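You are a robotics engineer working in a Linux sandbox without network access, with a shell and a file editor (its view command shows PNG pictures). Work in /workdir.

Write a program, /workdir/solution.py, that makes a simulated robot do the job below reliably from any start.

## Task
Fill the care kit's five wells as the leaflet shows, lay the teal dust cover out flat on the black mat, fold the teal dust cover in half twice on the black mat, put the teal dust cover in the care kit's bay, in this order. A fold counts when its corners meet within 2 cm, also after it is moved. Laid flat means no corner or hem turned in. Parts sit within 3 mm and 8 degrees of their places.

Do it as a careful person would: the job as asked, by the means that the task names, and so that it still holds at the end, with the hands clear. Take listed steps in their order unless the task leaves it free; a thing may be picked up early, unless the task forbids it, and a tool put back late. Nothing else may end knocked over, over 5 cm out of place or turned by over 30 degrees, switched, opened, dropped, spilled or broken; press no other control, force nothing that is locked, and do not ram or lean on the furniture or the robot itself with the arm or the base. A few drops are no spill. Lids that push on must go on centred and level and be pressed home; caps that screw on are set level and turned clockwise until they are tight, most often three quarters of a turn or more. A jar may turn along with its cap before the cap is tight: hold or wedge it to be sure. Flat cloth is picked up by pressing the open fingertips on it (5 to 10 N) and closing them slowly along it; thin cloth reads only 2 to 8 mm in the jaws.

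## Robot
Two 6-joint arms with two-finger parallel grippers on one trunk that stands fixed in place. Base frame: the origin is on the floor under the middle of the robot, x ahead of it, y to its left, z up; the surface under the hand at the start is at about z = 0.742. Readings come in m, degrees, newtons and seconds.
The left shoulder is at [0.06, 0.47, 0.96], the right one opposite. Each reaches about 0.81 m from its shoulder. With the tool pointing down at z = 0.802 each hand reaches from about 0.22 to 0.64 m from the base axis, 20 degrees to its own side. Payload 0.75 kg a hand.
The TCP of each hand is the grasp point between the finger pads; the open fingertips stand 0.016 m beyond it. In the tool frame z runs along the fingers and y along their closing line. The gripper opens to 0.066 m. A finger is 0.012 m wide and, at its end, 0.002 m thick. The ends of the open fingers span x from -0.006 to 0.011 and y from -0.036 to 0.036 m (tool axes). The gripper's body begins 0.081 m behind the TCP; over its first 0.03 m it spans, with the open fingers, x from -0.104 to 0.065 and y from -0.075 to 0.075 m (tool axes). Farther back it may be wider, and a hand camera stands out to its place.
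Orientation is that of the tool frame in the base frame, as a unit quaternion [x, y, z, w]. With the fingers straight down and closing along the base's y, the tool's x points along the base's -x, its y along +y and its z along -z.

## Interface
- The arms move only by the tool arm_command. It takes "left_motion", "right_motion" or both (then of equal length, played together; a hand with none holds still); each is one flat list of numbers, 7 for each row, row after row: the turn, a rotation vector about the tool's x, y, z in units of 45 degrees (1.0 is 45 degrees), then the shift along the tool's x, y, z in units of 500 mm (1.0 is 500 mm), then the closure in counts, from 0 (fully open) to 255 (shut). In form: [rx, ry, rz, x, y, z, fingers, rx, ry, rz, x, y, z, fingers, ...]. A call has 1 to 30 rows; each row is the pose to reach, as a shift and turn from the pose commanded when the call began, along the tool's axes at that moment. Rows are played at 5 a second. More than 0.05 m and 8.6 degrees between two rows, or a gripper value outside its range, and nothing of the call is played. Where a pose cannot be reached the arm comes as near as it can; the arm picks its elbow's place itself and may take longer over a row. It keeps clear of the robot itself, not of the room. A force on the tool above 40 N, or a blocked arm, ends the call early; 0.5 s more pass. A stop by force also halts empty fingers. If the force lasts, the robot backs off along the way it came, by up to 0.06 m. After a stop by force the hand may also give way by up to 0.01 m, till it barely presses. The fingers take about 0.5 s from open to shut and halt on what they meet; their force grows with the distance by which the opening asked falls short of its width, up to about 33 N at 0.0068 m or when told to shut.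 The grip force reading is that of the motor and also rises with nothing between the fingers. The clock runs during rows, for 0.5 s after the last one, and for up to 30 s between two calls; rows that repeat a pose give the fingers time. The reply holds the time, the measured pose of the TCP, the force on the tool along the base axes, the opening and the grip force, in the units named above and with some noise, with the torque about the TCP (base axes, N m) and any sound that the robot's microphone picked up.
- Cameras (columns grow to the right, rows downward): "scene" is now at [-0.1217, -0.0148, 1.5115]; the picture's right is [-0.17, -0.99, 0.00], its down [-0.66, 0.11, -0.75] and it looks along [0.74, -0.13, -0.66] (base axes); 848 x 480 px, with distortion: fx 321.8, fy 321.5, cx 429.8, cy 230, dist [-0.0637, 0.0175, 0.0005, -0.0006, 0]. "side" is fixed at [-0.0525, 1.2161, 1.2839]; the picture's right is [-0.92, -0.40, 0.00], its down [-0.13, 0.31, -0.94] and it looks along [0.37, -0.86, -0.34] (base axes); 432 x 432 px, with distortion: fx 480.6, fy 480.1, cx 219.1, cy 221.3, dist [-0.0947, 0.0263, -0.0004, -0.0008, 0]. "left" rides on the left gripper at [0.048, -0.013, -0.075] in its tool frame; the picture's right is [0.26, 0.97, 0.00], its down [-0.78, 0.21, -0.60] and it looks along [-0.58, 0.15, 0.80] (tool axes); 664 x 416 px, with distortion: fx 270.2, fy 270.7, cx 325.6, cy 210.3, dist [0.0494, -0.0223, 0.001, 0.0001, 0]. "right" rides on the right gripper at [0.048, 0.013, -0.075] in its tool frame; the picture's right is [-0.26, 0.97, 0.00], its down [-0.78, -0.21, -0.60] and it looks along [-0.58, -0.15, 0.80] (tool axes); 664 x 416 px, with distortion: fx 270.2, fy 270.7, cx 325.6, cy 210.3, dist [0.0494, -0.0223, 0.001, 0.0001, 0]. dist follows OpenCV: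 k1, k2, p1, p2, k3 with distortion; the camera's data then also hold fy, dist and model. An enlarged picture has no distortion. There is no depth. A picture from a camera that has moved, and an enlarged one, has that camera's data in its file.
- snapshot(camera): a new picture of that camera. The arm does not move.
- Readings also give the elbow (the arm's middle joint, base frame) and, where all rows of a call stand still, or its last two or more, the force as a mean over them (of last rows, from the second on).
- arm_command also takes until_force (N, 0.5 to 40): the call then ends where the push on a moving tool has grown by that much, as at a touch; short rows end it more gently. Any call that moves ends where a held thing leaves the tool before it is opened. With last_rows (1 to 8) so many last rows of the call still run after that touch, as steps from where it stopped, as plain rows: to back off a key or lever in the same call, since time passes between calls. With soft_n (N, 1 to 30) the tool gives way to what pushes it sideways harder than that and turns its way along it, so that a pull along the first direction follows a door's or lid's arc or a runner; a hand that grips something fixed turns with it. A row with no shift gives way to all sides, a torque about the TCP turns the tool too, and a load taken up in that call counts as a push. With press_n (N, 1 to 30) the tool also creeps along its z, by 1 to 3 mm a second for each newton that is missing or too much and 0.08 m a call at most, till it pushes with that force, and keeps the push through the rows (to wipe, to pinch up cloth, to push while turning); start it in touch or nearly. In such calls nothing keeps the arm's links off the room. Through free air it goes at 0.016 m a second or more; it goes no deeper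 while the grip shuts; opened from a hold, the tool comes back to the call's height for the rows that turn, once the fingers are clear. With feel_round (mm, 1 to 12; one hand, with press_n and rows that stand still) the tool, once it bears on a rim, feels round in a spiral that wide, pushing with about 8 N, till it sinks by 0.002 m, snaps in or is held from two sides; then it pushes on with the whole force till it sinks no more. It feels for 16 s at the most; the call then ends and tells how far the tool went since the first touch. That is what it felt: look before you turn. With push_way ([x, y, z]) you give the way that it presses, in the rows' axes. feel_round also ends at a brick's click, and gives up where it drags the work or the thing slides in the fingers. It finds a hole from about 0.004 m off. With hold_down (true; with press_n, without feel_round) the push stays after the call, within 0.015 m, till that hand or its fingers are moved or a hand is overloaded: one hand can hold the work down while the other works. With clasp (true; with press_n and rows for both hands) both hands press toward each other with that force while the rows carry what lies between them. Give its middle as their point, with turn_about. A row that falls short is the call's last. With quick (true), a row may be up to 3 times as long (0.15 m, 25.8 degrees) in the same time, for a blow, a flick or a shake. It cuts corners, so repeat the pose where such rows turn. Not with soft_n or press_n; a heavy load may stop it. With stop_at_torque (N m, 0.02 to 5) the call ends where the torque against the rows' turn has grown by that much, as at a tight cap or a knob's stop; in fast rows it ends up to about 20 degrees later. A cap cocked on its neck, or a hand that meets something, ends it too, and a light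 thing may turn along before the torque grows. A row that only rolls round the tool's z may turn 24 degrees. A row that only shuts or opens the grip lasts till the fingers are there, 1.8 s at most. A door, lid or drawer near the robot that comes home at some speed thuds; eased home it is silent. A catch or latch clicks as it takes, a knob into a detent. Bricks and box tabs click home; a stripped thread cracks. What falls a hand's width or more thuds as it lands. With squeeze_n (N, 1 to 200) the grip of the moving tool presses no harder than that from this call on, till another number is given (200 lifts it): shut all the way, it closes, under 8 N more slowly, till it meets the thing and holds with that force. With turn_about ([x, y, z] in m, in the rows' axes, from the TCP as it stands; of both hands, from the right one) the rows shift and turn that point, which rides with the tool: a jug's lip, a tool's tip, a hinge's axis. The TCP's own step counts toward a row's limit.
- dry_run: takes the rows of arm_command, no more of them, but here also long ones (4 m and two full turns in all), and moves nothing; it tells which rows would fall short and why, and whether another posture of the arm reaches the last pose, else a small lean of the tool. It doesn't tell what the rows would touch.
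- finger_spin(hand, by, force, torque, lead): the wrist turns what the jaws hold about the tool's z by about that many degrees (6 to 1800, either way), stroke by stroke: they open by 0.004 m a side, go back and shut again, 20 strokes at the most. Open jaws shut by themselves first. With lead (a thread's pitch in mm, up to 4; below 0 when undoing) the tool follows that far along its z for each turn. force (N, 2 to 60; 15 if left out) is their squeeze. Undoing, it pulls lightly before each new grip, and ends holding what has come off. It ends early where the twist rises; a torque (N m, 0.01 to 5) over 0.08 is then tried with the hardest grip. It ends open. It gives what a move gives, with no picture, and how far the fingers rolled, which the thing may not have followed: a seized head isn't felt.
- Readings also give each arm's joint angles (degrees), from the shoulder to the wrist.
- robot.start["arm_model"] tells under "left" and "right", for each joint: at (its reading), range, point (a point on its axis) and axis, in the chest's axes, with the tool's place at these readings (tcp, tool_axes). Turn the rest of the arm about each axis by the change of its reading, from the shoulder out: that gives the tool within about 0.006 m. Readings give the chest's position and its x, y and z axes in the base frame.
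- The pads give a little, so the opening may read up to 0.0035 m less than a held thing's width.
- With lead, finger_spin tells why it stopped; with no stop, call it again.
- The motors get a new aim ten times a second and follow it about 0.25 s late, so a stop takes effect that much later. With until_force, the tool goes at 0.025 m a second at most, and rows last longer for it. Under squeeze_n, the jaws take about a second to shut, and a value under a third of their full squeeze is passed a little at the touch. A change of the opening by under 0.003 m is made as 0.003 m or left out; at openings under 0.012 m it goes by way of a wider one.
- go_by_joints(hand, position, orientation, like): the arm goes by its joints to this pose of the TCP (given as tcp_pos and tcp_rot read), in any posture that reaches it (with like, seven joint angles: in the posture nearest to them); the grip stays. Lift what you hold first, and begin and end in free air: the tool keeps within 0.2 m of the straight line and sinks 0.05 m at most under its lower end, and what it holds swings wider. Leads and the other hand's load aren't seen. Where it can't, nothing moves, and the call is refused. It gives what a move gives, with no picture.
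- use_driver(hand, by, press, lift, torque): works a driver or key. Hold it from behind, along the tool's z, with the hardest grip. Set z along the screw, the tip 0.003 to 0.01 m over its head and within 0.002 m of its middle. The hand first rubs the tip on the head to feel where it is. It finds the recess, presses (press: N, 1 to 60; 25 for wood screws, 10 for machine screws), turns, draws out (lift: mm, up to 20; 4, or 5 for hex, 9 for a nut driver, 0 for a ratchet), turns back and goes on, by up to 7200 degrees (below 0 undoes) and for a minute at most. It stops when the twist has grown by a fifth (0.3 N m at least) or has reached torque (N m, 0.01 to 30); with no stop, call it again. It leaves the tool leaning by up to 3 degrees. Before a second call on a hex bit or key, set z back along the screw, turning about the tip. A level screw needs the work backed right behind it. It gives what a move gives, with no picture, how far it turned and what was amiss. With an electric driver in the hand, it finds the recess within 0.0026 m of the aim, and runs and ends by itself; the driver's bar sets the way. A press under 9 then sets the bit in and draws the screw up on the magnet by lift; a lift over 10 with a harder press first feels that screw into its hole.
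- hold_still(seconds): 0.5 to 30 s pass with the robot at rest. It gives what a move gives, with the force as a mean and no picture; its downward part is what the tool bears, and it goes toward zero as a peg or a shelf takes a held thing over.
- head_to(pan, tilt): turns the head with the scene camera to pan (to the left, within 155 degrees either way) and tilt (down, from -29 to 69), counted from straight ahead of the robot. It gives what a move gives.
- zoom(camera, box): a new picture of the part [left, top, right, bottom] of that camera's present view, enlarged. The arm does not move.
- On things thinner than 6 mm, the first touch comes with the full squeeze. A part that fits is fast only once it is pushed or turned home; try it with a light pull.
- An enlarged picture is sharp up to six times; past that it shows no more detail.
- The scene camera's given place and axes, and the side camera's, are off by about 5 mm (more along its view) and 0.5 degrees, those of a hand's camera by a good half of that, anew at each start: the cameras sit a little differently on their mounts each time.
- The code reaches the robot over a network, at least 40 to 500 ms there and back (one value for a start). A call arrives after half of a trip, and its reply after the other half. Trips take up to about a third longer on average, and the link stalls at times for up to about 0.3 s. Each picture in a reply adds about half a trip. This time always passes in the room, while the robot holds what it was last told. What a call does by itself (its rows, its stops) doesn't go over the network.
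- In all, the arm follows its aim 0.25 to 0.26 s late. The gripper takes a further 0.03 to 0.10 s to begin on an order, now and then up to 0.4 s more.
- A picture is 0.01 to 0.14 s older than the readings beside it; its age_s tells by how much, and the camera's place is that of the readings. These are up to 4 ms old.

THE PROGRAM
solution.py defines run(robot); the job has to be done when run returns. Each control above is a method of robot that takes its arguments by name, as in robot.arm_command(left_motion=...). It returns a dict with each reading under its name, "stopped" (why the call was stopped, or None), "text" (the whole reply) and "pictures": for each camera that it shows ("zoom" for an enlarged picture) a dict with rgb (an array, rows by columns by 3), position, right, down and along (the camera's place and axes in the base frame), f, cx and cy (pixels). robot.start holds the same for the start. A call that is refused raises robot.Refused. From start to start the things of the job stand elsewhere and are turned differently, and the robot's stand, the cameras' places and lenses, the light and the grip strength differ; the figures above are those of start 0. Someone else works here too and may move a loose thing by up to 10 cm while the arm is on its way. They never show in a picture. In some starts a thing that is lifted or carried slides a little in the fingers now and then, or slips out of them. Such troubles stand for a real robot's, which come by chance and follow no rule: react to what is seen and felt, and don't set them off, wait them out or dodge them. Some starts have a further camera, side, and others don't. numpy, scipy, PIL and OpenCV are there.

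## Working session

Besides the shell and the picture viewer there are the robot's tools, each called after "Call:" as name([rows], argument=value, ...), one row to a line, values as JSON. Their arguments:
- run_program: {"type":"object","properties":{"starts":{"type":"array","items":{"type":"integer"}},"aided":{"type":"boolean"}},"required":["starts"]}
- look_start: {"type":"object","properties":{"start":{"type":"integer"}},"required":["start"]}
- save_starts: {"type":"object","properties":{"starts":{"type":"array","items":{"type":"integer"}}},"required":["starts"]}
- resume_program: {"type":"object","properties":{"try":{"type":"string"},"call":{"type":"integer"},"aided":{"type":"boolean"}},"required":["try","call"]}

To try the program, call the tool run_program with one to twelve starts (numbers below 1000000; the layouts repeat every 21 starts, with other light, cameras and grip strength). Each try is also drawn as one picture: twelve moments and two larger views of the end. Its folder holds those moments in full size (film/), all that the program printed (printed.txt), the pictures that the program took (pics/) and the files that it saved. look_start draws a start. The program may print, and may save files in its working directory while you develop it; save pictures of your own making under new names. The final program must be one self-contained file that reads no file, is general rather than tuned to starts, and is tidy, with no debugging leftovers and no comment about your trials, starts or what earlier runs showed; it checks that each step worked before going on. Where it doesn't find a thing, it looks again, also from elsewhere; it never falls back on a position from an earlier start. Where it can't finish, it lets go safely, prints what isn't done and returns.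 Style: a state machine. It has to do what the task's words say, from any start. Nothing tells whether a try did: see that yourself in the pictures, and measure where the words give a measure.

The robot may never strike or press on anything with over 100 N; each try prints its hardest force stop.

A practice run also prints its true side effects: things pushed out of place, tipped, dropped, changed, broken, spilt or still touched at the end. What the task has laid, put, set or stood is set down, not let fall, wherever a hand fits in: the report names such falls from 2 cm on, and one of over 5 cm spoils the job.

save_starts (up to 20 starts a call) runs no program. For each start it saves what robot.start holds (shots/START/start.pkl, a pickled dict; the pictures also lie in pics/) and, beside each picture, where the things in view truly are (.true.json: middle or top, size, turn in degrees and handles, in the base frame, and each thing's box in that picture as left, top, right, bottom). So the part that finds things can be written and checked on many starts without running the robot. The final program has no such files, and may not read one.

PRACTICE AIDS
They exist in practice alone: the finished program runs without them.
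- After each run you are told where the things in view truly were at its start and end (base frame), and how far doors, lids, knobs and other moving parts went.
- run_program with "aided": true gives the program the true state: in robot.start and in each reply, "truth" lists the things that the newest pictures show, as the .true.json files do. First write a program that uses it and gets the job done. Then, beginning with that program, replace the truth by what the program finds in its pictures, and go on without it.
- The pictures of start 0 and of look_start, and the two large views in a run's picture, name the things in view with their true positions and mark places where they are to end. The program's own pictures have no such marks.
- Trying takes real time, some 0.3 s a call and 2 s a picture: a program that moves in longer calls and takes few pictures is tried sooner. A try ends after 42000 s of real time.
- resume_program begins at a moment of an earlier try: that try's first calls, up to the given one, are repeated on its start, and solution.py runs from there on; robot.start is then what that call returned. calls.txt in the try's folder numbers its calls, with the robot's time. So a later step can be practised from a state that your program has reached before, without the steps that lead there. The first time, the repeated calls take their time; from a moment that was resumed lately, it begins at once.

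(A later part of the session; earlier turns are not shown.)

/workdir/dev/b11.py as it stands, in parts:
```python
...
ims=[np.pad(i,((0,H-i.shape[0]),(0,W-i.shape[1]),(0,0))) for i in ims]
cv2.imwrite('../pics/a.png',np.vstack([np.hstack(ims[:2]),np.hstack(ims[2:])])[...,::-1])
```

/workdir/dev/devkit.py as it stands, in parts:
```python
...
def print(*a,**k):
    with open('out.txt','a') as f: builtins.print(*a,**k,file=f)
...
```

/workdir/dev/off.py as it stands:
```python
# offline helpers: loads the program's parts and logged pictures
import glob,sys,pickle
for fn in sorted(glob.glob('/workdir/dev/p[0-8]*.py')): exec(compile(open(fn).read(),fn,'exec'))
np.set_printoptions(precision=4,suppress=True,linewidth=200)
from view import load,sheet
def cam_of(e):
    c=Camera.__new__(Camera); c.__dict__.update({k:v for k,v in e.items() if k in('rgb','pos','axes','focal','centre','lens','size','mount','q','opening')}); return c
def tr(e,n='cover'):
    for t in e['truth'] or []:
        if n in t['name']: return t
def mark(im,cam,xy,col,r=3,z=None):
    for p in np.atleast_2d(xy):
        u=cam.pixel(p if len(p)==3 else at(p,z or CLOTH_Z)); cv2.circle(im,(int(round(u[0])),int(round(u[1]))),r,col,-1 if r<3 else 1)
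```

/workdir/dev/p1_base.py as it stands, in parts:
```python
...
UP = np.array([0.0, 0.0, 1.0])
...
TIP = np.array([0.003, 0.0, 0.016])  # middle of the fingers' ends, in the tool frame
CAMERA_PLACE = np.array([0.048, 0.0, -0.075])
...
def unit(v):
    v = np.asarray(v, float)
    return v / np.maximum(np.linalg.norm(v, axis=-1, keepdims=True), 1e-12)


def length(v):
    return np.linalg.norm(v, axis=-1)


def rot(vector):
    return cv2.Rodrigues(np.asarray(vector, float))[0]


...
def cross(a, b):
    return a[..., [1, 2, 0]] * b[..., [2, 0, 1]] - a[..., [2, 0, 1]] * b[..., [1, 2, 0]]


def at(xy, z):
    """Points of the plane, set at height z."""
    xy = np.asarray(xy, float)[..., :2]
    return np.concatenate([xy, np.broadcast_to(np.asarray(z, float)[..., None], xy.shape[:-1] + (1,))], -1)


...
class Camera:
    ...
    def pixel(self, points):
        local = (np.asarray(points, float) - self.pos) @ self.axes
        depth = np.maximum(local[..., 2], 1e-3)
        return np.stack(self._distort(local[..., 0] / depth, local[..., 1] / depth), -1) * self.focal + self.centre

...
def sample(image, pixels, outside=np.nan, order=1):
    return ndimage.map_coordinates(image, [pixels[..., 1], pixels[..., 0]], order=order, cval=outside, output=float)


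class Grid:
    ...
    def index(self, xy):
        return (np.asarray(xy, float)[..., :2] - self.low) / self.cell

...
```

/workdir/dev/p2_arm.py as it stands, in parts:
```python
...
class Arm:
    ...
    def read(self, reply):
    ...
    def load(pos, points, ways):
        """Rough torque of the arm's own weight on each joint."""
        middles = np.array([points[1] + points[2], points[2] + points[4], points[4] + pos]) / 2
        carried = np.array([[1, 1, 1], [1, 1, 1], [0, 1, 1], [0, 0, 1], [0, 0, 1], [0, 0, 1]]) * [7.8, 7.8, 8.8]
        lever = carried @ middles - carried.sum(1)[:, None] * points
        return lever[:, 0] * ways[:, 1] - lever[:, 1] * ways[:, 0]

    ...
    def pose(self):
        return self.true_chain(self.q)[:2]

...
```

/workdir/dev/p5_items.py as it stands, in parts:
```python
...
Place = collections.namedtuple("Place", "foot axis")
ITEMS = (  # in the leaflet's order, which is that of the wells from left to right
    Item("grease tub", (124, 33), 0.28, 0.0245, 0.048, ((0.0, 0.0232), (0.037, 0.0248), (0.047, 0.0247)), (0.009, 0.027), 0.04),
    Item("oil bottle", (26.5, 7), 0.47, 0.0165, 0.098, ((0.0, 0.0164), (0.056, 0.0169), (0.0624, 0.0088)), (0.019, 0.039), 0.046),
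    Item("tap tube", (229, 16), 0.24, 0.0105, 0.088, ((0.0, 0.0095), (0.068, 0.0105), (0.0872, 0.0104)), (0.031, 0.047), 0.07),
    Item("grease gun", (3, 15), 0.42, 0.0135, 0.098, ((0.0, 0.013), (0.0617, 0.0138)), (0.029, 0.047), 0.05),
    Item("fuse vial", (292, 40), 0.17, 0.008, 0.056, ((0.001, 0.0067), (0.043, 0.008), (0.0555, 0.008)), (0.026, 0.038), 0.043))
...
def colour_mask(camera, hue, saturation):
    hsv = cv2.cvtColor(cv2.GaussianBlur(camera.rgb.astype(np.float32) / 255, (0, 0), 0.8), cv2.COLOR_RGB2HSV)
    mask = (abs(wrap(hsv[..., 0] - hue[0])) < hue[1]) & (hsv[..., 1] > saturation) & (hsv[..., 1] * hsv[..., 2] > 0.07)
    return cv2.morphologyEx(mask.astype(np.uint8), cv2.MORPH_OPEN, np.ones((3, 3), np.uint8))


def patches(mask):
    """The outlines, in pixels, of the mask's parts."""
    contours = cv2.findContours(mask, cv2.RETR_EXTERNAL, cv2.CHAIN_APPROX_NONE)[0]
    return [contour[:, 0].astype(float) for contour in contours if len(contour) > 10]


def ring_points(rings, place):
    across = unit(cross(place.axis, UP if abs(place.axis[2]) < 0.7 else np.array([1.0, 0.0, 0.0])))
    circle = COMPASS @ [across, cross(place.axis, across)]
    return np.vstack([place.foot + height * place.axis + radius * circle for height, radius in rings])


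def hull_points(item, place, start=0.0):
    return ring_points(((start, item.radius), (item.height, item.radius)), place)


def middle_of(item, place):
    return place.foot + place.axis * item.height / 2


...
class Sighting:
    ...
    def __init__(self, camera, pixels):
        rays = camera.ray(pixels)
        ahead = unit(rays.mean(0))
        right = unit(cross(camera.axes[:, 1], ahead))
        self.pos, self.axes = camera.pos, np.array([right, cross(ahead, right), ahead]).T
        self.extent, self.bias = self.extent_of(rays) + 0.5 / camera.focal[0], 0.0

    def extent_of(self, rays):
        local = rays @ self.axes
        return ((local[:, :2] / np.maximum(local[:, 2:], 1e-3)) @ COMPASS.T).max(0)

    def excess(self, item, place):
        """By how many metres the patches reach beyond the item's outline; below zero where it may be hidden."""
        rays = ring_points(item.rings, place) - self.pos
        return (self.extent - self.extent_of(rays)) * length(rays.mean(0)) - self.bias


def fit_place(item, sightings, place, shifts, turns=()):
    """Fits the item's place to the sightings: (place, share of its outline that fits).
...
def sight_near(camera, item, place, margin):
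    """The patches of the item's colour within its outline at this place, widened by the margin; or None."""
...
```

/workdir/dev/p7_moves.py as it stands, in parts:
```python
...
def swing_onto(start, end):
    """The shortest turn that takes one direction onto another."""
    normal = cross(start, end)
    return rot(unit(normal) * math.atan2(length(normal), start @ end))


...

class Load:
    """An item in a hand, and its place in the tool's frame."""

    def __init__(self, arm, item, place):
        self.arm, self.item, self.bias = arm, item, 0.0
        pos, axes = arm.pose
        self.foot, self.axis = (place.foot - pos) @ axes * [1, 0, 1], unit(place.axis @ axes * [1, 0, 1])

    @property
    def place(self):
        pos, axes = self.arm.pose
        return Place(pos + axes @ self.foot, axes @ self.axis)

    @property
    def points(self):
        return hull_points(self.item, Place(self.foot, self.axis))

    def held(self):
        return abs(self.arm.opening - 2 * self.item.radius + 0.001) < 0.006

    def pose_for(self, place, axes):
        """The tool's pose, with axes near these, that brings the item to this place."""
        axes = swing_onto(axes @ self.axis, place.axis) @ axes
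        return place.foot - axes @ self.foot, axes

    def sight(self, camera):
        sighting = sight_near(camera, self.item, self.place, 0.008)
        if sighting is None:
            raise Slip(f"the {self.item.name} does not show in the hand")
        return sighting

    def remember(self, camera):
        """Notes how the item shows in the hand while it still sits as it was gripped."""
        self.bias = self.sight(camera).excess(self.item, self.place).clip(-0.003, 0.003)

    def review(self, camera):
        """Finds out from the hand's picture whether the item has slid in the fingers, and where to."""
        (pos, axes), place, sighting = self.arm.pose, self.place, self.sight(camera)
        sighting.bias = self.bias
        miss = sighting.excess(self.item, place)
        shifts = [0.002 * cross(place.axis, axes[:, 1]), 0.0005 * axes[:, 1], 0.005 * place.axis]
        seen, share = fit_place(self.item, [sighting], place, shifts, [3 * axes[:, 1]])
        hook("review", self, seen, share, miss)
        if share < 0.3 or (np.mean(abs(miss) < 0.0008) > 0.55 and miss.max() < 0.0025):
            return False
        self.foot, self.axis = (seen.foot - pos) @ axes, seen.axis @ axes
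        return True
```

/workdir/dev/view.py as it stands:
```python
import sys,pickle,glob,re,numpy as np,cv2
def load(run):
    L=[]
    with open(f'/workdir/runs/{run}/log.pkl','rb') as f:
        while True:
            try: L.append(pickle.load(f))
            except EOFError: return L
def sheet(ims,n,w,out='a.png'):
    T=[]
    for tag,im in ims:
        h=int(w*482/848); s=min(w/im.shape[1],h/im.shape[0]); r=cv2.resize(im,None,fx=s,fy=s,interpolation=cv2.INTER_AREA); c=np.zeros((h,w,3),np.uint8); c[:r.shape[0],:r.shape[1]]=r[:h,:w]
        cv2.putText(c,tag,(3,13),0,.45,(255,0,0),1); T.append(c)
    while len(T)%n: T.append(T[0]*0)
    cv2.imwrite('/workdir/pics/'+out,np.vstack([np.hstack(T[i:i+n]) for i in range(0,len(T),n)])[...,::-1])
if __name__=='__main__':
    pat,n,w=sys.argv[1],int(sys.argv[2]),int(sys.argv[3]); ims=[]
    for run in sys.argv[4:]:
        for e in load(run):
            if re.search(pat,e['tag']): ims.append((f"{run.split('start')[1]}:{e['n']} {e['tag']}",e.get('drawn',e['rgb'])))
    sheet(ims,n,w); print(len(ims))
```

```bash
cd /workdir/runs; for s in 2 4 7 8 10 11 13 14 15 16 17 18; do awk -v s=$s '/PLAN/{p=$2 substr($3,1,1) " " $(NF-4) " " $(NF-2) ">" $NF} /held true/{h=$0; sub(/.*believed \[/,"[",h); sub(/ believed.*/,"",h)} /over w/{o=$0; sub(/.*true-believed \[/,"[",o); sub(/ believed.*/,"",o)} /review/{r=$0; sub(/ *review foot/,"",r); print s,p,"|",h,"|",o,"|",r}' 028_start$s/out.txt; done | sed 's/  */ /g' | awk '{print}' | cut -c1-170 | awk '{ if ($0 ~ /still (0\.[0-5])/ || $0 ~ /max ([2-9]\.[0-9]|[1-9][0-9])/) print }'
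```

```text
2 1r 0 60>-75 | [ 6. -2. -0.] tilt 1 | [ 2. -2. -1.] tilt 2 | [ 2.6 -2.6 3.8] axis [-1.6 5.9 -0.3] share 0.67 still 0.37 max 4.4 min -3.8
2 2r 10 60>75 | [ 6. -2. 1.] tilt 0 | [ 2. -1. -0.] tilt 1 | [ 0.1 2.5 -1.2] axis [-0.3 -1.2 -0. ] share 0.87 still 0.33 max 0.6 min -3.8
2 3l 0 -15>-60 | [ 6. -2. 0.] tilt 0 | [ 6. -0. -0.] tilt 1 | [-0.4 1.4 0.5] axis [ 0.5 -0.8 -0. ] share 0.87 still 0.57 max 1.5 min -5.1
2 3r 0 60>-75 | [7. 0. 2.] tilt 0 | [ 3. -4. 0.] tilt 1 | [ 5.1 -16.3 3.1] axis [-4.7 17.4 -2.9] share 0.93 still 0.57 max 0.8 min -14.6
2 4r 10 60>60 | [ 6. -2. 2.] tilt 0 | [ 2. -2. -1.] tilt 2 | [ 1.1 2. -1.9] axis [-0.9 -1.6 -0. ] share 1.00 still 0.50 max -0.3 min -1.4
4 0l 10 -15>-60 | [-0. 4. 4.] tilt 0 | [-2. 2. 4.] tilt 0 | [-1. 1. 1.8] axis [ 1.2 -2.1 -0.1] share 0.97 still 0.53 max 2.6 min -0.6
4 0r 0 60>15 | [-3. 4. 2.] tilt 0 | [-4. 4. -0.] tilt 0 | [-0.4 0. -2.5] axis [-0.4 -0.1 -0. ] share 0.97 still 0.40 max 1.3 min -2.6
4 1r 0 60>75 | [-3. 4. -1.] tilt 1 | [-2. 3. -4.] tilt 1 | [ 2.9 10.9 -1.3] axis [ -3.4 -13. -1.6] share 0.77 still 0.27 max 0.1 min -9.3
4 1r 24 88>75 | [-2. 4. 1.] tilt 36 | [-3. 3. -1.] tilt 3 | [-3. -7.2 1.2] axis [ 2. 7.3 -0.5] share 0.97 still 0.30 max 5.5 min -2.0
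4 2l 0 -30>-60 | [-4. 5. -1.] tilt 1 | [-4. 5. -2.] tilt 1 | [-1.4 1.4 0.6] axis [ 0.7 -1.2 -0. ] share 0.97 still 0.50 max 2.1 min -0.7
4 2r 10 60>75 | [-1. 7. 3.] tilt 1 | [-2. 7. 1.] tilt 1 | [ 1. 3.2 -0.5] axis [-0.4 -1.5 -0. ] share 0.93 still 0.40 max 1.1 min -3.1
4 3r 10 60>60 | [-3. 4. -1.] tilt 1 | [-3. 4. -2.] tilt 1 | [ 0.4 0.3 -1.3] axis [-0.6 -1.1 -0. ] share 0.83 still 0.50 max 0.4 min -6.6
4 4l 20 -30>-60 | [-0. 3. 5.] tilt 0 | [-2. 1. 4.] tilt 1 | [-1.4 1.8 1.5] axis [ 1.4 -2.5 -0.1] share 0.93 still 0.53 max 2.3 min -1.0
4 4r 10 60>60 | [-2. 5. 2.] tilt 1 | [-2. 6. 0.] tilt 1 | [ 1.2 1.9 -1.5] axis [-1.1 -1.9 -0. ] share 1.00 still 0.37 max 0.1 min -1.2
7 0l 10 -30>-60 | [-3. 10. 3.] tilt 0 | [-3. 8. 3.] tilt 1 | [-0.3 0.3 1.6] axis [ 0.8 -1.4 -0. ] share 1.00 still 0.63 max 2.0 min -0.4
7 0r 0 60>15 | [-4. 7. -2.] tilt 0 | [-4. 9. -4.] tilt 1 | [-1.6 -0.6 -2. ] axis [ 1.7 0.5 -0. ] share 0.97 still 0.47 max 2.2 min -2.6
7 1r 0 60>75 | [-4. 9. -2.] tilt 0 | [-2. 10. -4.] tilt 0 | [ 2.8 10.3 -1.2] axis [ -3.1 -11.6 -1.3] share 0.77 still 0.40 max -0.3 min -9.5
7 2l 0 -30>-60 | [-7. 11. -1.] tilt 0 | [-5. 12. -1.] tilt 1 | [-1.4 1.1 -0.7] axis [ 0.9 -1.5 -0. ] share 1.00 still 0.23 max 1.6 min -1.8
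7 2r 0 60>60 | [-3. 10. 2.] tilt 0 | [-2. 10. -0.] tilt 0 | [ 0.8 1.4 -1.6] axis [-0.6 -1. -0. ] share 0.90 still 0.37 max -0.0 min -3.8
7 3l 0 -15>-60 | [-5. 10. -0.] tilt 0 | [-3. 9. -3.] tilt 0 | [ 0. -0.1 -3.1] axis [-0.1 0.2 -0. ] share 0.90 still 0.43 max 0.6 min -6.6
7 3r 10 60>60 | [-3. 10. 1.] tilt 0 | [-1. 11. -1.] tilt 1 | [ 0.8 0.4 -1.7] axis [-0.7 -1.3 -0. ] share 0.83 still 0.43 max 0.3 min -4.3
7 4l 0 -30>-60 | [-3. 10. 2.] tilt 0 | [-3. 8. -0.] tilt 0 | [-1. 0.9 -1.5] axis [ 0.5 -0.8 -0. ] share 1.00 still 0.20 max 1.4 min -1.8
8 0l 0 0>-60 | [-3. -1. 3.] tilt 0 | [-4. -1. 1.] tilt 0 | [-2.5 4. 1.4] axis [ 3.3 -5.6 -0.4] share 0.97 still 0.70 max 3.7 min -0.6
8 1l 0 15>-60 | [-4. -1. -3.] tilt 0 | [ -5. 0. -11.] tilt 0 | [-0.3 0.4 -8.6] axis [ 0.6 -1.1 -0. ] share 0.93 still 0.03 max 1.5 min -8.2
8 2l 0 0>-60 | [-5. -1. 0.] tilt 1 | [-5. 2. -2.] tilt 1 | [-1.4 2.2 -0.9] axis [ 0.8 -1.4 -0. ] share 0.97 still 0.30 max 2.8 min -1.4
8 2r 0 60>90 | [-4. -3. -1.] tilt 2 | [-4. -2. -2.] tilt 2 | [ 0.3 14.4 -0.1] axis [ 0. -10.8 -1. ] share 0.60 still 0.07 max -0.7 min -10.4
8 2r 0 60>90 | [-5. -2. -1.] tilt 0 | [-5. -3. -2.] tilt 0 | [ 0.2 13. 1.2] axis [ 0. -10.1 -0.9] share 0.57 still 0.20 max -0.1 min -10.6
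8 3l 10 0>-60 | [-3. -1. -2.] tilt 1 | [-4. 0. -6.] tilt 0 | [-0. 0.8 -3.4] axis [ 0.2 -0.3 -0. ] share 0.93 still 0.20 max 1.6 min -7.6
10 0l 0 0>-60 | [ 2. -5. -1.] tilt 0 | [-0. -4. -3.] tilt 1 | [-3.7 5.7 2. ] axis [ 3.9 -6.8 -0.5] share 0.73 still 0.27 max 6.5 min -1.5
10 0r 0 60>15 | [-1. -6. -2.] tilt 0 | [-4. -5. -3.] tilt 0 | [ 0.3 -0.3 -1.7] axis [-0.4 -0.1 -0. ] share 0.97 still 0.57 max 0.4 min -1.6
10 1r 0 60>75 | [-0. -4. 2.] tilt 0 | [-3. -5. 1.] tilt 1 | [-0.8 2.7 2.8] axis [-1.3 -4.9 -0.2] share 0.63 still 0.33 max 4.1 min -5.7
10 2l 0 -30>-60 | [ 3. -5. 2.] tilt 1 | [ 0. -6. 3.] tilt 0 | [-1.7 2.3 1. ] axis [ 1. -1.6 -0. ] share 0.97 still 0.40 max 2.5 min -0.2
10 2r 10 60>75 | [-0. -4. 1.] tilt 1 | [-4. -4. -0.] tilt 1 | [ 0.4 2.2 -2.9] axis [-0.2 -0.8 -0. ] share 0.90 still 0.27 max -0.3 min -3.2
10 3r 10 60>60 | [ 1. -2. 4.] tilt 0 | [-2. -2. 3.] tilt 1 | [-0.4 0.3 1.8] axis [-0.5 -0.9 -0. ] share 0.77 still 0.50 max 3.3 min -3.6
10 3r 16 31>75 | [-4. -5. -3.] tilt 16 | [-4. -7. -4.] tilt 5 | [-3.3 -8.6 1.2] axis [ 2. 7.3 -0.5] share 0.60 still 0.27 max 7.4 min -8.0
10 4l 0 -45>-60 | [ 2. -6. -0.] tilt 0 | [ 0. -6. -1.] tilt 1 | [-2.9 3.9 1.8] axis [ 1.8 -3.1 -0.2] share 0.80 still 0.53 max 4.2 min -0.6
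10 4r 10 60>60 | [ 1. -4. 1.] tilt 0 | [-3. -4. 1.] tilt 2 | [ 1.3 1.7 -2. ] axis [-1. -1.7 -0. ] share 1.00 still 0.40 max -0.0 min -1.5
11 0r 0 60>15 | [-4. -0. -0.] tilt 0 | [-5. 1. -0.] tilt 1 | [ 2. -0.1 -0.4] axis [-1.5 -0.4 -0. ] share 0.97 still 0.53 max 0.8 min -2.7
11 1l 0 -60>-60 | [-2. -1. 2.] tilt 0 | [-3. -0. 2.] tilt 0 | [0.1 0.5 2.1] axis [-0.7 1.3 -0. ] share 0.97 still 0.73 max 2.7 min -1.2
11 1r 0 60>75 | [-3. 2. 4.] tilt 0 | [-4. 2. 4.] tilt 1 | [-0.3 3.5 2.9] axis [-1.2 -4.4 -0.2] share 0.70 still 0.30 max 5.5 min -3.5
11 2l 0 -30>-60 | [ 0. -0. 1.] tilt 1 | [-2. -1. 1.] tilt 1 | [-2.2 3.7 1.9] axis [ 1.6 -2.7 -0.1] share 0.90 still 0.20 max 3.5 min 0.1
11 2r 10 60>75 | [-3. 1. 1.] tilt 1 | [-6. 0. 0.] tilt 1 | [ 0.8 4.5 -1.3] axis [-0.9 -3.4 -0.1] share 0.80 still 0.20 max -0.2 min -6.2
11 3r 0 60>-15 | [-3. 1. 2.] tilt 2 | [-5. 0. 1.] tilt 1 | [ 0.8 -0.4 -1. ] axis [-1.9 0.5 -0. ] share 0.87 still 0.47 max 0.5 min -4.6
11 4l 0 -15>-60 | [ 1. -1. 2.] tilt 0 | [-3. -1. 2.] tilt 0 | [-1. 1.7 1.7] axis [ 0.6 -1.1 -0. ] share 0.97 still 0.77 max 2.2 min -0.0
13 0l 0 0>-60 | [-1. -4. -1.] tilt 0 | [-5. -3. -1.] tilt 0 | [-1.3 2.7 1. ] axis [ 2. -3.4 -0.2] share 1.00 still 0.63 max 2.9 min -1.0
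13 1r 0 60>75 | [-5. -3. -1.] tilt 1 | [-8. -3. -1.] tilt 1 | [1.6 8.5 1.1] axis [ -2.6 -10. -0.9] share 0.80 still 0.50 max 1.2 min -8.9
13 1r 21 81>75 | [-7. -2. 1.] tilt 32 | [-7. -2. 2.] tilt 2 | [-0.9 -2. 0.5] axis [ 0.6 2.4 -0.1] share 0.90 still 0.47 max 2.1 min -3.2
13 2l 0 0>-60 | [-5. -4. -2.] tilt 1 | [-6. -1. -3.] tilt 1 | [-1.3 1.8 1.3] axis [ 0.4 -0.7 -0. ] share 1.00 still 0.57 max 2.0 min -0.2
13 2r 0 60>90 | [-6. -4. -3.] tilt 0 | [-8. -5. -3.] tilt 0 | [-0.3 13.4 0.7] axis [ 0. -9.9 -0.9] share 0.67 still 0.27 max -0.3 min -11.5
13 3l 0 15>-60 | [-4. -4. -1.] tilt 0 | [-5. -2. -1.] tilt 0 | [-0.2 1.4 0.7] axis [ 0.2 -0.3 -0. ] share 0.93 still 0.47 max 1.9 min -4.0
13 3r 0 60>30 | [-5. -2. 1.] tilt 1 | [-7. -2. 1.] tilt 1 | [ 1.8 0.9 -0.9] axis [-2.2 -1.3 -0.1] share 0.83 still 0.40 max 0.7 min -4.0
13 3r 23 -229>30 | [-14. 2. -1.] tilt 1 | [-2. 1. 2.] tilt 31 | [1.5 1.6 0.2] axis [-1.6 -0.9 -0. ] share 0.60 still 0.27 max 1.9 min -28.3
14 0l 0 -30>-60 | [7. 3. 2.] tilt 0 | [7. 3. 3.] tilt 0 | [-1.9 2.6 2. ] axis [ 2.5 -4.2 -0.2] share 1.00 still 0.43 max 2.7 min -0.5
14 1l 30 -30>-75 | [5. 5. 3.] tilt 0 | [6. 3. 1.] tilt 1 | [-0.6 1.4 -0.6] axis [ 0.7 -2.5 -0.1] share 1.00 still 0.53 max 1.3 min -1.4
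14 1r 0 60>75 | [7. 4. 2.] tilt 1 | [ 8. 4. -3.] tilt 0 | [ 2.2 11. -2.4] axis [ -3.6 -13.7 -1.8] share 0.63 still 0.23 max 0.3 min -8.8
14 1r 14 -265>75 | [7. 4. 1.] tilt 24 | [ 8. 5. -3.] tilt 1 | [ 0.5 2.2 -4. ] axis [-0.5 -1.9 -0. ] share 0.77 still 0.13 max 2.4 min -5.0
14 2r 10 60>75 | [7. 4. 2.] tilt 0 | [8. 5. 1.] tilt 1 | [ 0.7 3. -1.5] axis [-0.5 -1.8 -0. ] share 0.90 still 0.23 max -0.3 min -3.6
14 4r 10 60>60 | [7. 5. 2.] tilt 1 | [7. 5. 1.] tilt 1 | [ 0.3 1.7 -3.3] axis [-0.4 -0.6 -0. ] share 1.00 still 0.47 max 0.7 min -2.7
15 1l 0 0>-60 | [-8. -2. -1.] tilt 0 | [-7. -1. -2.] tilt 0 | [-0.2 -0.6 -5.8] axis [ 1.2 -2.1 -0. ] share 0.93 still 0.43 max 1.1 min -4.6
15 2l 0 -15>-60 | [-8. -2. -0.] tilt 0 | [-7. -0. 0.] tilt 1 | [-3.2 5.4 0.2] axis [ 2.2 -3.8 -0.2] share 0.87 still 0.60 max 4.4 min -0.4
15 2r 10 45>75 | [-8. -2. 2.] tilt 1 | [-8. -2. 1.] tilt 1 | [ 0.4 1.3 -1.1] axis [-0.2 -0.8 -0. ] share 0.90 still 0.47 max 0.1 min -3.0
15 3l 0 0>-60 | [-8. -2. -0.] tilt 0 | [-7. -1. -0.] tilt 1 | [-1.4 1.6 -0.4] axis [ 1.5 -2.5 -0.1] share 0.90 still 0.27 max 2.3 min -5.2
15 3r 10 -240>60 | [-6. -2. -1.] tilt 1 | [-7. -2. -2.] tilt 1 | [-0.6 0.3 -1.5] axis [-0.3 -0.5 0. ] share 0.77 still 0.20 max 2.6 min -5.4
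15 4l 0 0>-60 | [-7. -2. -1.] tilt 1 | [-7. -1. -2.] tilt 1 | [-1.2 1.1 -0.2] axis [ 0.4 -0.7 -0. ] share 1.00 still 0.33 max 1.4 min -1.1
16 0l 0 -45>-60 | [-0. -0. 1.] tilt 0 | [-0. -0. 1.] tilt 0 | [-1.1 1.4 0.3] axis [ 0.7 -1.2 -0. ] share 0.97 still 0.80 max 2.1 min -0.6
16 0r 0 60>15 | [1. 2. 3.] tilt 0 | [3. 2. 2.] tilt 1 | [ 1.6 0.8 -1.6] axis [-2.8 -0.7 -0.1] share 1.00 still 0.37 max 0.8 min -1.6
16 1l 0 -30>-60 | [-3. 2. -1.] tilt 0 | [-1. 2. -1.] tilt 1 | [-0.4 0. -1.5] axis [ 0.3 -0.5 -0. ] share 0.97 still 0.57 max 1.6 min -1.7
16 1r 0 60>75 | [-0. 2. 4.] tilt 1 | [3. 2. 3.] tilt 1 | [2.2 9.7 0.4] axis [ -3.1 -11.6 -1.2] share 0.83 still 0.50 max 1.1 min -9.2
16 2l 0 -45>-60 | [-2. 2. -0.] tilt 0 | [-1. 1. 0.] tilt 0 | [-3.4 5.5 0.5] axis [ 2.3 -3.9 -0.2] share 0.93 still 0.57 max 4.1 min -0.5
16 2r 0 60>0 | [-1. -0. -3.] tilt 1 | [ 1. 2. -5.] tilt 0 | [ 1. 0.1 -3.2] axis [-1.1 0. -0. ] share 0.90 still 0.40 max 0.3 min -4.0
17 0l 10 30>-75 | [ 1. -6. -0.] tilt 0 | [-2. -5. -4.] tilt 1 | [-0.5 0.4 1. ] axis [ 0.3 -1.1 -0. ] share 0.97 still 0.70 max 2.0 min -0.6
17 1r 0 60>75 | [-1. -3. 2.] tilt 0 | [-4. -4. 1.] tilt 1 | [-0.2 4.1 2.8] axis [-1.6 -6.2 -0.4] share 0.90 still 0.33 max 2.9 min -7.6
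17 2l 10 15>-75 | [ 2. -5. 1.] tilt 1 | [-1. -7. -2.] tilt 1 | [-0.5 -0.1 -0.5] axis [ 0.3 -1. -0. ] share 0.93 still 0.50 max 1.7 min -2.1
17 2r 0 60>90 | [-2. -4. 0.] tilt 0 | [-6. -5. -1.] tilt 2 | [-0. 16. 2.2] axis [ 0. -12.5 -1.4] share 0.67 still 0.20 max 0.0 min -13.8
17 2r 12 80>75 | [-4. -3. -2.] tilt 29 | [-2. -2. -0.] tilt 6 | [1.1 4.7 0.7] axis [-0.9 -3.6 -0.1] share 1.00 still 0.53 max 1.1 min -4.0
17 2r 4 -248>90 | [-5. -4. -0.] tilt 2 | [-4. -5. -1.] tilt 4 | [-0.6 5. 2.5] axis [-0. -5.5 -0.3] share 0.67 still 0.47 max 1.1 min -10.3
17 3l 10 0>-105 | [-1. -6. -1.] tilt 1 | [-3. -5. -4.] tilt 0 | [-0.6 -0.4 -0.2] axis [-0.3 -1.2 -0. ] share 0.93 still 0.60 max 2.5 min -3.5
17 3r 10 60>60 | [-1. -3. 2.] tilt 1 | [-5. -4. -0.] tilt 2 | [0. 0.4 0.3] axis [-1.1 -1.9 -0.1] share 0.87 still 0.60 max 2.0 min -4.2
17 4l 10 15>-105 | [ 2. -5. 0.] tilt 1 | [-4. -7. -4.] tilt 1 | [-0.4 1.4 0.4] axis [-0.5 -2.1 -0. ] share 1.00 still 0.50 max 1.7 min -1.0
17 4r 10 60>75 | [-1. -4. 3.] tilt 1 | [-5. -3. 1.] tilt 3 | [ 0.8 1.9 -0.3] axis [-0.3 -1. -0. ] share 1.00 still 0.43 max 1.2 min -1.3
18 0l 0 -30>-60 | [-6. -0. 2.] tilt 0 | [-4. -0. 2.] tilt 0 | [-2.3 4.1 2.5] axis [ 3.1 -5.3 -0.3] share 0.97 still 0.63 max 3.9 min -0.6
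18 1r 0 60>75 | [-3. 2. 4.] tilt 0 | [-0. 2. -5.] tilt 0 | [ 1.9 5.3 -7.1] axis [-1.7 -6.3 -0.4] share 0.87 still 0.07 max -0.1 min -6.0
18 2l 0 -30>-60 | [-6. -0. 1.] tilt 1 | [-3. -1. 2.] tilt 1 | [-1.3 2.5 1.6] axis [ 0.9 -1.5 -0. ] share 0.93 still 0.40 max 2.5 min -0.2
18 2r 10 60>75 | [-3. 1. 2.] tilt 0 | [-1. 3. -0.] tilt 0 | [ 0.6 2. -0.8] axis [-0.4 -1.4 -0. ] share 0.87 still 0.50 max 0.0 min -3.7
18 3r 10 60>60 | [-4. -1. -4.] tilt 0 | [-1. -1. -5.] tilt 1 | [ 0.1 -0.1 -1.3] axis [-0.2 -0.3 -0. ] share 0.80 still 0.57 max 0.7 min -7.6
```

```bash
cd /workdir/dev; cat > b12.py <<'E'
from off import *
ims=[]
for run,k,h in (('028_start4',1,'r'),('028_start17',2,'r'),('028_start10',3,'r'),('028_start18',0,'l')):
    L=load(run)
    for t in ('held','over'):
        e=[e for e in L if e['tag']=='%s%d%s'%(t,k,h)][0]; cam=cam_of(e); im=cam.rgb.copy(); it=ITEMS[k]
        for o in patches(colour_mask(cam,it.hue,it.saturation)):
            for p in o.astype(int): im[p[1],p[0]]=(0,255,255)
        P=Place(*e['load']); u=cam.pixel(ring_points(it.rings,P))
        im=cv2.resize(im[20:320,210:450],None,fx=2,fy=2)
        for p in (u-[210,20])*2: cv2.circle(im,tuple(p.round().astype(int).tolist()),1,(255,0,255),-1)
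        ims.append(im)
cv2.imwrite('../pics/a.png',np.vstack([np.hstack(ims[0::2]),np.hstack(ims[1::2])])[...,::-1])
import pickle
J=[];f=open('../runs/028_start18/joints.pkl','rb')
while 1:
    try: J.append(pickle.load(f))
    except EOFError: break
L=load('028_start18')
for e in L:
    if e['tag'].startswith('held'):
        h='left' if e['tag'][-1]=='l' else 'right'; js=[j for j in J if j['n']<e['n']][-3:]
        print(e['tag'],[j['n'] for j in js],'dq',np.degrees(js[2][h][1]-js[1][h][1]).round(2),'aim-q before',np.degrees(js[1][h][0]-js[1][h][1]).round(2),'dpos',(js[1][h][5][:3]@(js[2][h][1]-js[1][h][1])*1e3).round(1))
E
python3 b12.py
```

```text
held0l [51, 53, 54] dq [ 0.1   0.11  0.21 -0.3  -0.4   0.4 ] aim-q before [ 0.22 -0.06  0.17 -0.29 -0.41  0.41] dpos [-0.3  0.2 -1.6]
held0r [62, 64, 65] dq [ 0.02  0.27  0.04  0.11 -0.09 -0.3 ] aim-q before [ 0.11 -0.32 -0.12  0.23 -0.21 -0.31] dpos [-0.8 -0.4 -2.8]
held1l [81, 82, 83] dq [-0.03  0.14  0.09 -0.01 -0.12 -0.2 ] aim-q before [-0.24  0.13  0.32 -0.03 -0.6  -0.25] dpos [-0.5  0.5 -0.9]
held1r [90, 92, 93] dq [ 0.1   0.21  0.44  0.1  -0.37  0.2 ] aim-q before [ 0.15 -0.43  0.08  0.21 -0.26 -0.13] dpos [-1.9 -0.8 -4.2]
held2l [107, 109, 110] dq [ 0.02  0.16  0.1   0.01 -0.19 -0.  ] aim-q before [ 0.12  0.1  -0.01  0.16 -0.03 -0.  ] dpos [-0.5  0.1 -1.4]
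held2r [118, 120, 121] dq [-0.02  0.12  0.23 -0.01 -0.16 -0.3 ] aim-q before [-0.05 -0.26 -0.    0.11 -0.28 -0.03] dpos [-0.3 -1.  -2.3]
held3l [136, 138, 139] dq [ 0.03  0.16  0.07  0.01  0.02 -0.  ] aim-q before [ 0.18 -0.12  0.04  0.13 -0.08  0.  ] dpos [-1.   0.  -1.5]
held3r [149, 150, 151] dq [-0.11 -0.19 -0.32  0.3  -0.05 -0.3 ] aim-q before [-0.23 -2.73 -0.82  0.12 -0.29 -0.29] dpos [1.4 2.1 3.5]
held4l [165, 167, 168] dq [ 0.06  0.03  0.45  0.02 -0.48 -0.1 ] aim-q before [ 0.04 -0.23  0.03  0.07 -0.23 -0.29] dpos [-1.3 -0.1 -2.3]
held4r [175, 177, 178] dq [ 0.04  0.23  0.02  0.01  0.   -0.2 ] aim-q before [ 0.19 -0.36  0.27  0.11 -0.42 -0.29] dpos [-0.7 -0.5 -2.3]
```

View /workdir/pics/a.png

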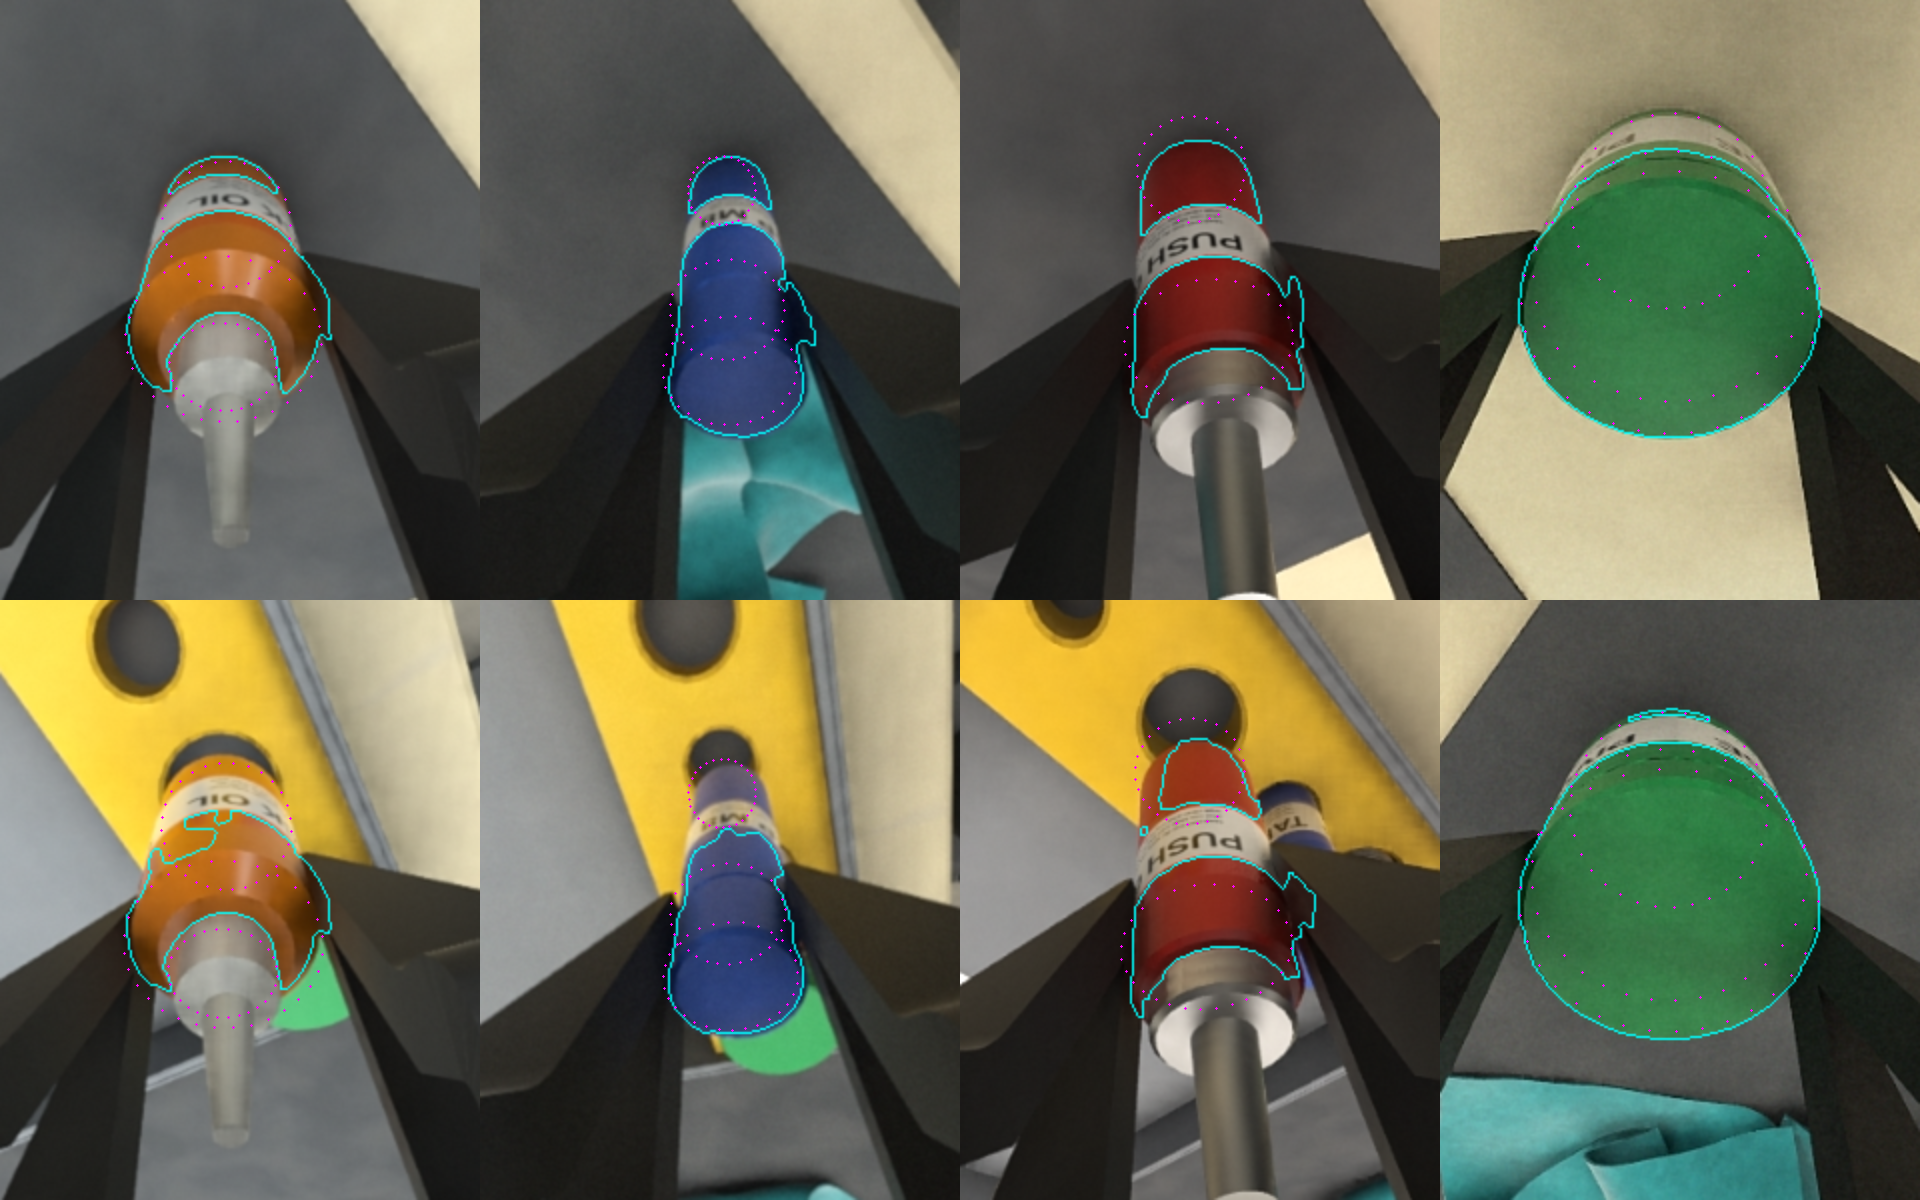

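```bash
cd /workdir/dev; python3 - <<'E'
s=open('p7_moves.py').read()
i=s.index('class Load:')
s=s[:i]+'''class Load:
    """An item in a hand: its place in the tool's frame, and how its near side looks from the hand camera."""

    def __init__(self, arm, item, place, camera):
        self.arm, self.item = arm, item
        pos, axes = arm.pose
        self.foot, self.axis = (place.foot - pos) @ axes * [1, 0, 1], unit(place.axis @ axes * [1, 0, 1])
        self.facing = unit(cross(cross(self.axis, CAMERA_PLACE - self.foot), self.axis))
        self.marks = self.markings(camera, self.foot, self.axis, self.facing)

    @property
    def place(self):
        pos, axes = self.arm.pose
        return Place(pos + axes @ self.foot, axes @ self.axis)

    @property
    def points(self):
        return hull_points(self.item, Place(self.foot, self.axis))

    def held(self):
        return abs(self.arm.opening - 2 * self.item.radius + 0.001) < 0.006

    def pose_for(self, place, axes):
        """The tool's pose, with axes near these, that brings the item to this place."""
        axes = swing_onto(axes @ self.axis, place.axis) @ axes
        return place.foot - axes @ self.foot, axes

    def markings(self, camera, feet, axis, facing):
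        """The changes of shade along lines up the item's near side, for each of these places of its foot."""
        pos, axes = self.arm.pose
        angles = np.radians(np.linspace(-50, 50, 15))[:, None, None]
        lines = (self.item.radius * (np.cos(angles) * facing + np.sin(angles) * cross(axis, facing))
                 + np.outer(np.arange(0.003, self.item.rings[-1][0] + 0.004, 0.001), axis))
        shades = sample(np.log(camera.rgb.min(2) + 20.0), camera.pixel(pos + (feet[..., None, None, :] + lines) @ axes.T), 0.0)
        changes = np.tanh(8 * ndimage.gaussian_filter1d(shades, 1.0, order=1, mode="nearest"))
        return unit(changes.reshape(*feet.shape[:-1], -1))

    def review(self, camera):
        """Finds out from the hand's picture how the item has slid or swung in the fingers; False if it does not show."""
        options, slides, pivot = [], np.arange(-0.024, 0.016, 0.0005), TIP - [0.0, 0.0, 0.007]
        for swing in range(-45, 46, 1):
            turn = rot([0.0, math.radians(swing), 0.0])
            feet = pivot + (self.foot - pivot + np.outer(slides, self.axis)) @ turn.T
            match = self.markings(camera, feet, turn @ self.axis, turn @ self.facing) @ self.marks
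            options.append((match.max() - 0.12 * bool(swing), feet[match.argmax()], turn, swing))
        match, foot, turn, swing = max(options, key=lambda option: option[0])
        hook("review", self, match, foot, swing, options)
        if match > 0.3:
            self.foot, self.axis, self.facing = foot, turn @ self.axis, turn @ self.facing
        return match > 0.3
'''
open('p7_moves.py','w').write(s)
s=open('p5_items.py').read()
s=s.replace("        self.extent, self.bias = self.extent_of(rays) + 0.5 / camera.focal[0], 0.0\n","        self.extent = self.extent_of(rays) + 0.5 / camera.focal[0]\n")
s=s.replace("* length(rays.mean(0)) - self.bias\n","* length(rays.mean(0))\n")
open('p5_items.py','w').write(s)
E
cat > b13.py <<'E'
from off import *
import time
names=('grease tub','bottle','tap tube','gun','vial')
class A: pass
def hook(k,l,m,f,sw,o): global R; R=(m,(f-l.foot)@l.axis*1e3,sw,o[45][0],max(x[0]+.12 for x in o if abs(x[3])>3))
rows=[]
for s in (2,4,7,8,10,11,13,14,15,16,17,18):
    L=load('028_start%d'%s); ld=None
    for e in L:
        t=e['tag']
        if t[:4] not in('held','over','home'): continue
        k=int(t[4]); h='left' if t[5]=='l' else 'right'; it=ITEMS[k]; cam=cam_of(e); T=tr(e,names[k])
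        if t[:4]=='held':
            arm=A(); arm.pose=e['poses'][h][:2]; P=Place(*e['load']); ld=None
            if T['tilt']>4: continue
            P0=Place(at(P.foot,.742 if T['centre'][2]-it.height/2>.741 else .74),UP)
            sg=sight_near(cam,it,P0,.005); P1,sh=fit_place(it,[sg],P0,.002*np.eye(3)[:2])
            ld=Load(arm,it,P1,cam); d0=np.array(T['centre'])-middle_of(it,ld.place); dx=(P1.foot-P0.foot)@arm.pose[1][:,0]*1e3
        elif ld is not None:
            arm.pose=e['poses'][h][:2]; d=np.array(T['centre'])-middle_of(it,ld.place); t0=time.time(); ld.review(cam); d1=np.array(T['centre'])-middle_of(it,ld.place)
            txt='%2d %s dx %.1f true slide %.1f tilt %d | match %.2f slide %.1f swing %d m0 %.2f mo %.2f | after z %.1f'%(s,t,dx,(d-d0)[2]*1e3,T['tilt'],*R,d1[2]*1e3)
            rows.append((t[:4]=='over',k,(d-d0)[2]*1e3,*R,d1[2]*1e3,dx,h=='left'))
            if R[2] or R[0]<.65 or abs(R[1])>2 or abs(d1[2])>.0025: print(txt)
rows=np.array(rows,float); o=rows[rows[:,0]>0]; print(len(o),time.time()-t0)
for k in range(5): r=o[o[:,1]==k]; print(k,'match',r[:,3].min().round(2),r[:,3].mean().round(2),'err',(r[:,4]-r[:,2]).mean().round(1),(r[:,4]-r[:,2]).std().round(1),'dx',r[:,-2].mean().round(1),r[:,-2].std().round(1))
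E
python3 b13.py
```

```text
Traceback (most recent call last):
  File "/workdir/dev/b13.py", line 20, in <module>
    arm.pose=e['poses'][h][:2]; d=np.array(T['centre'])-middle_of(it,ld.place); t0=time.time(); ld.review(cam); d1=np.array(T['centre'])-middle_of(it,ld.place)
                                                                                                ~~~~~~~~~^^^^^
  File "/workdir/dev/p7_moves.py", line 112, in review
    hook("review", self, match, foot, swing, options)
    ^^^^
NameError: name 'hook' is not defined
```

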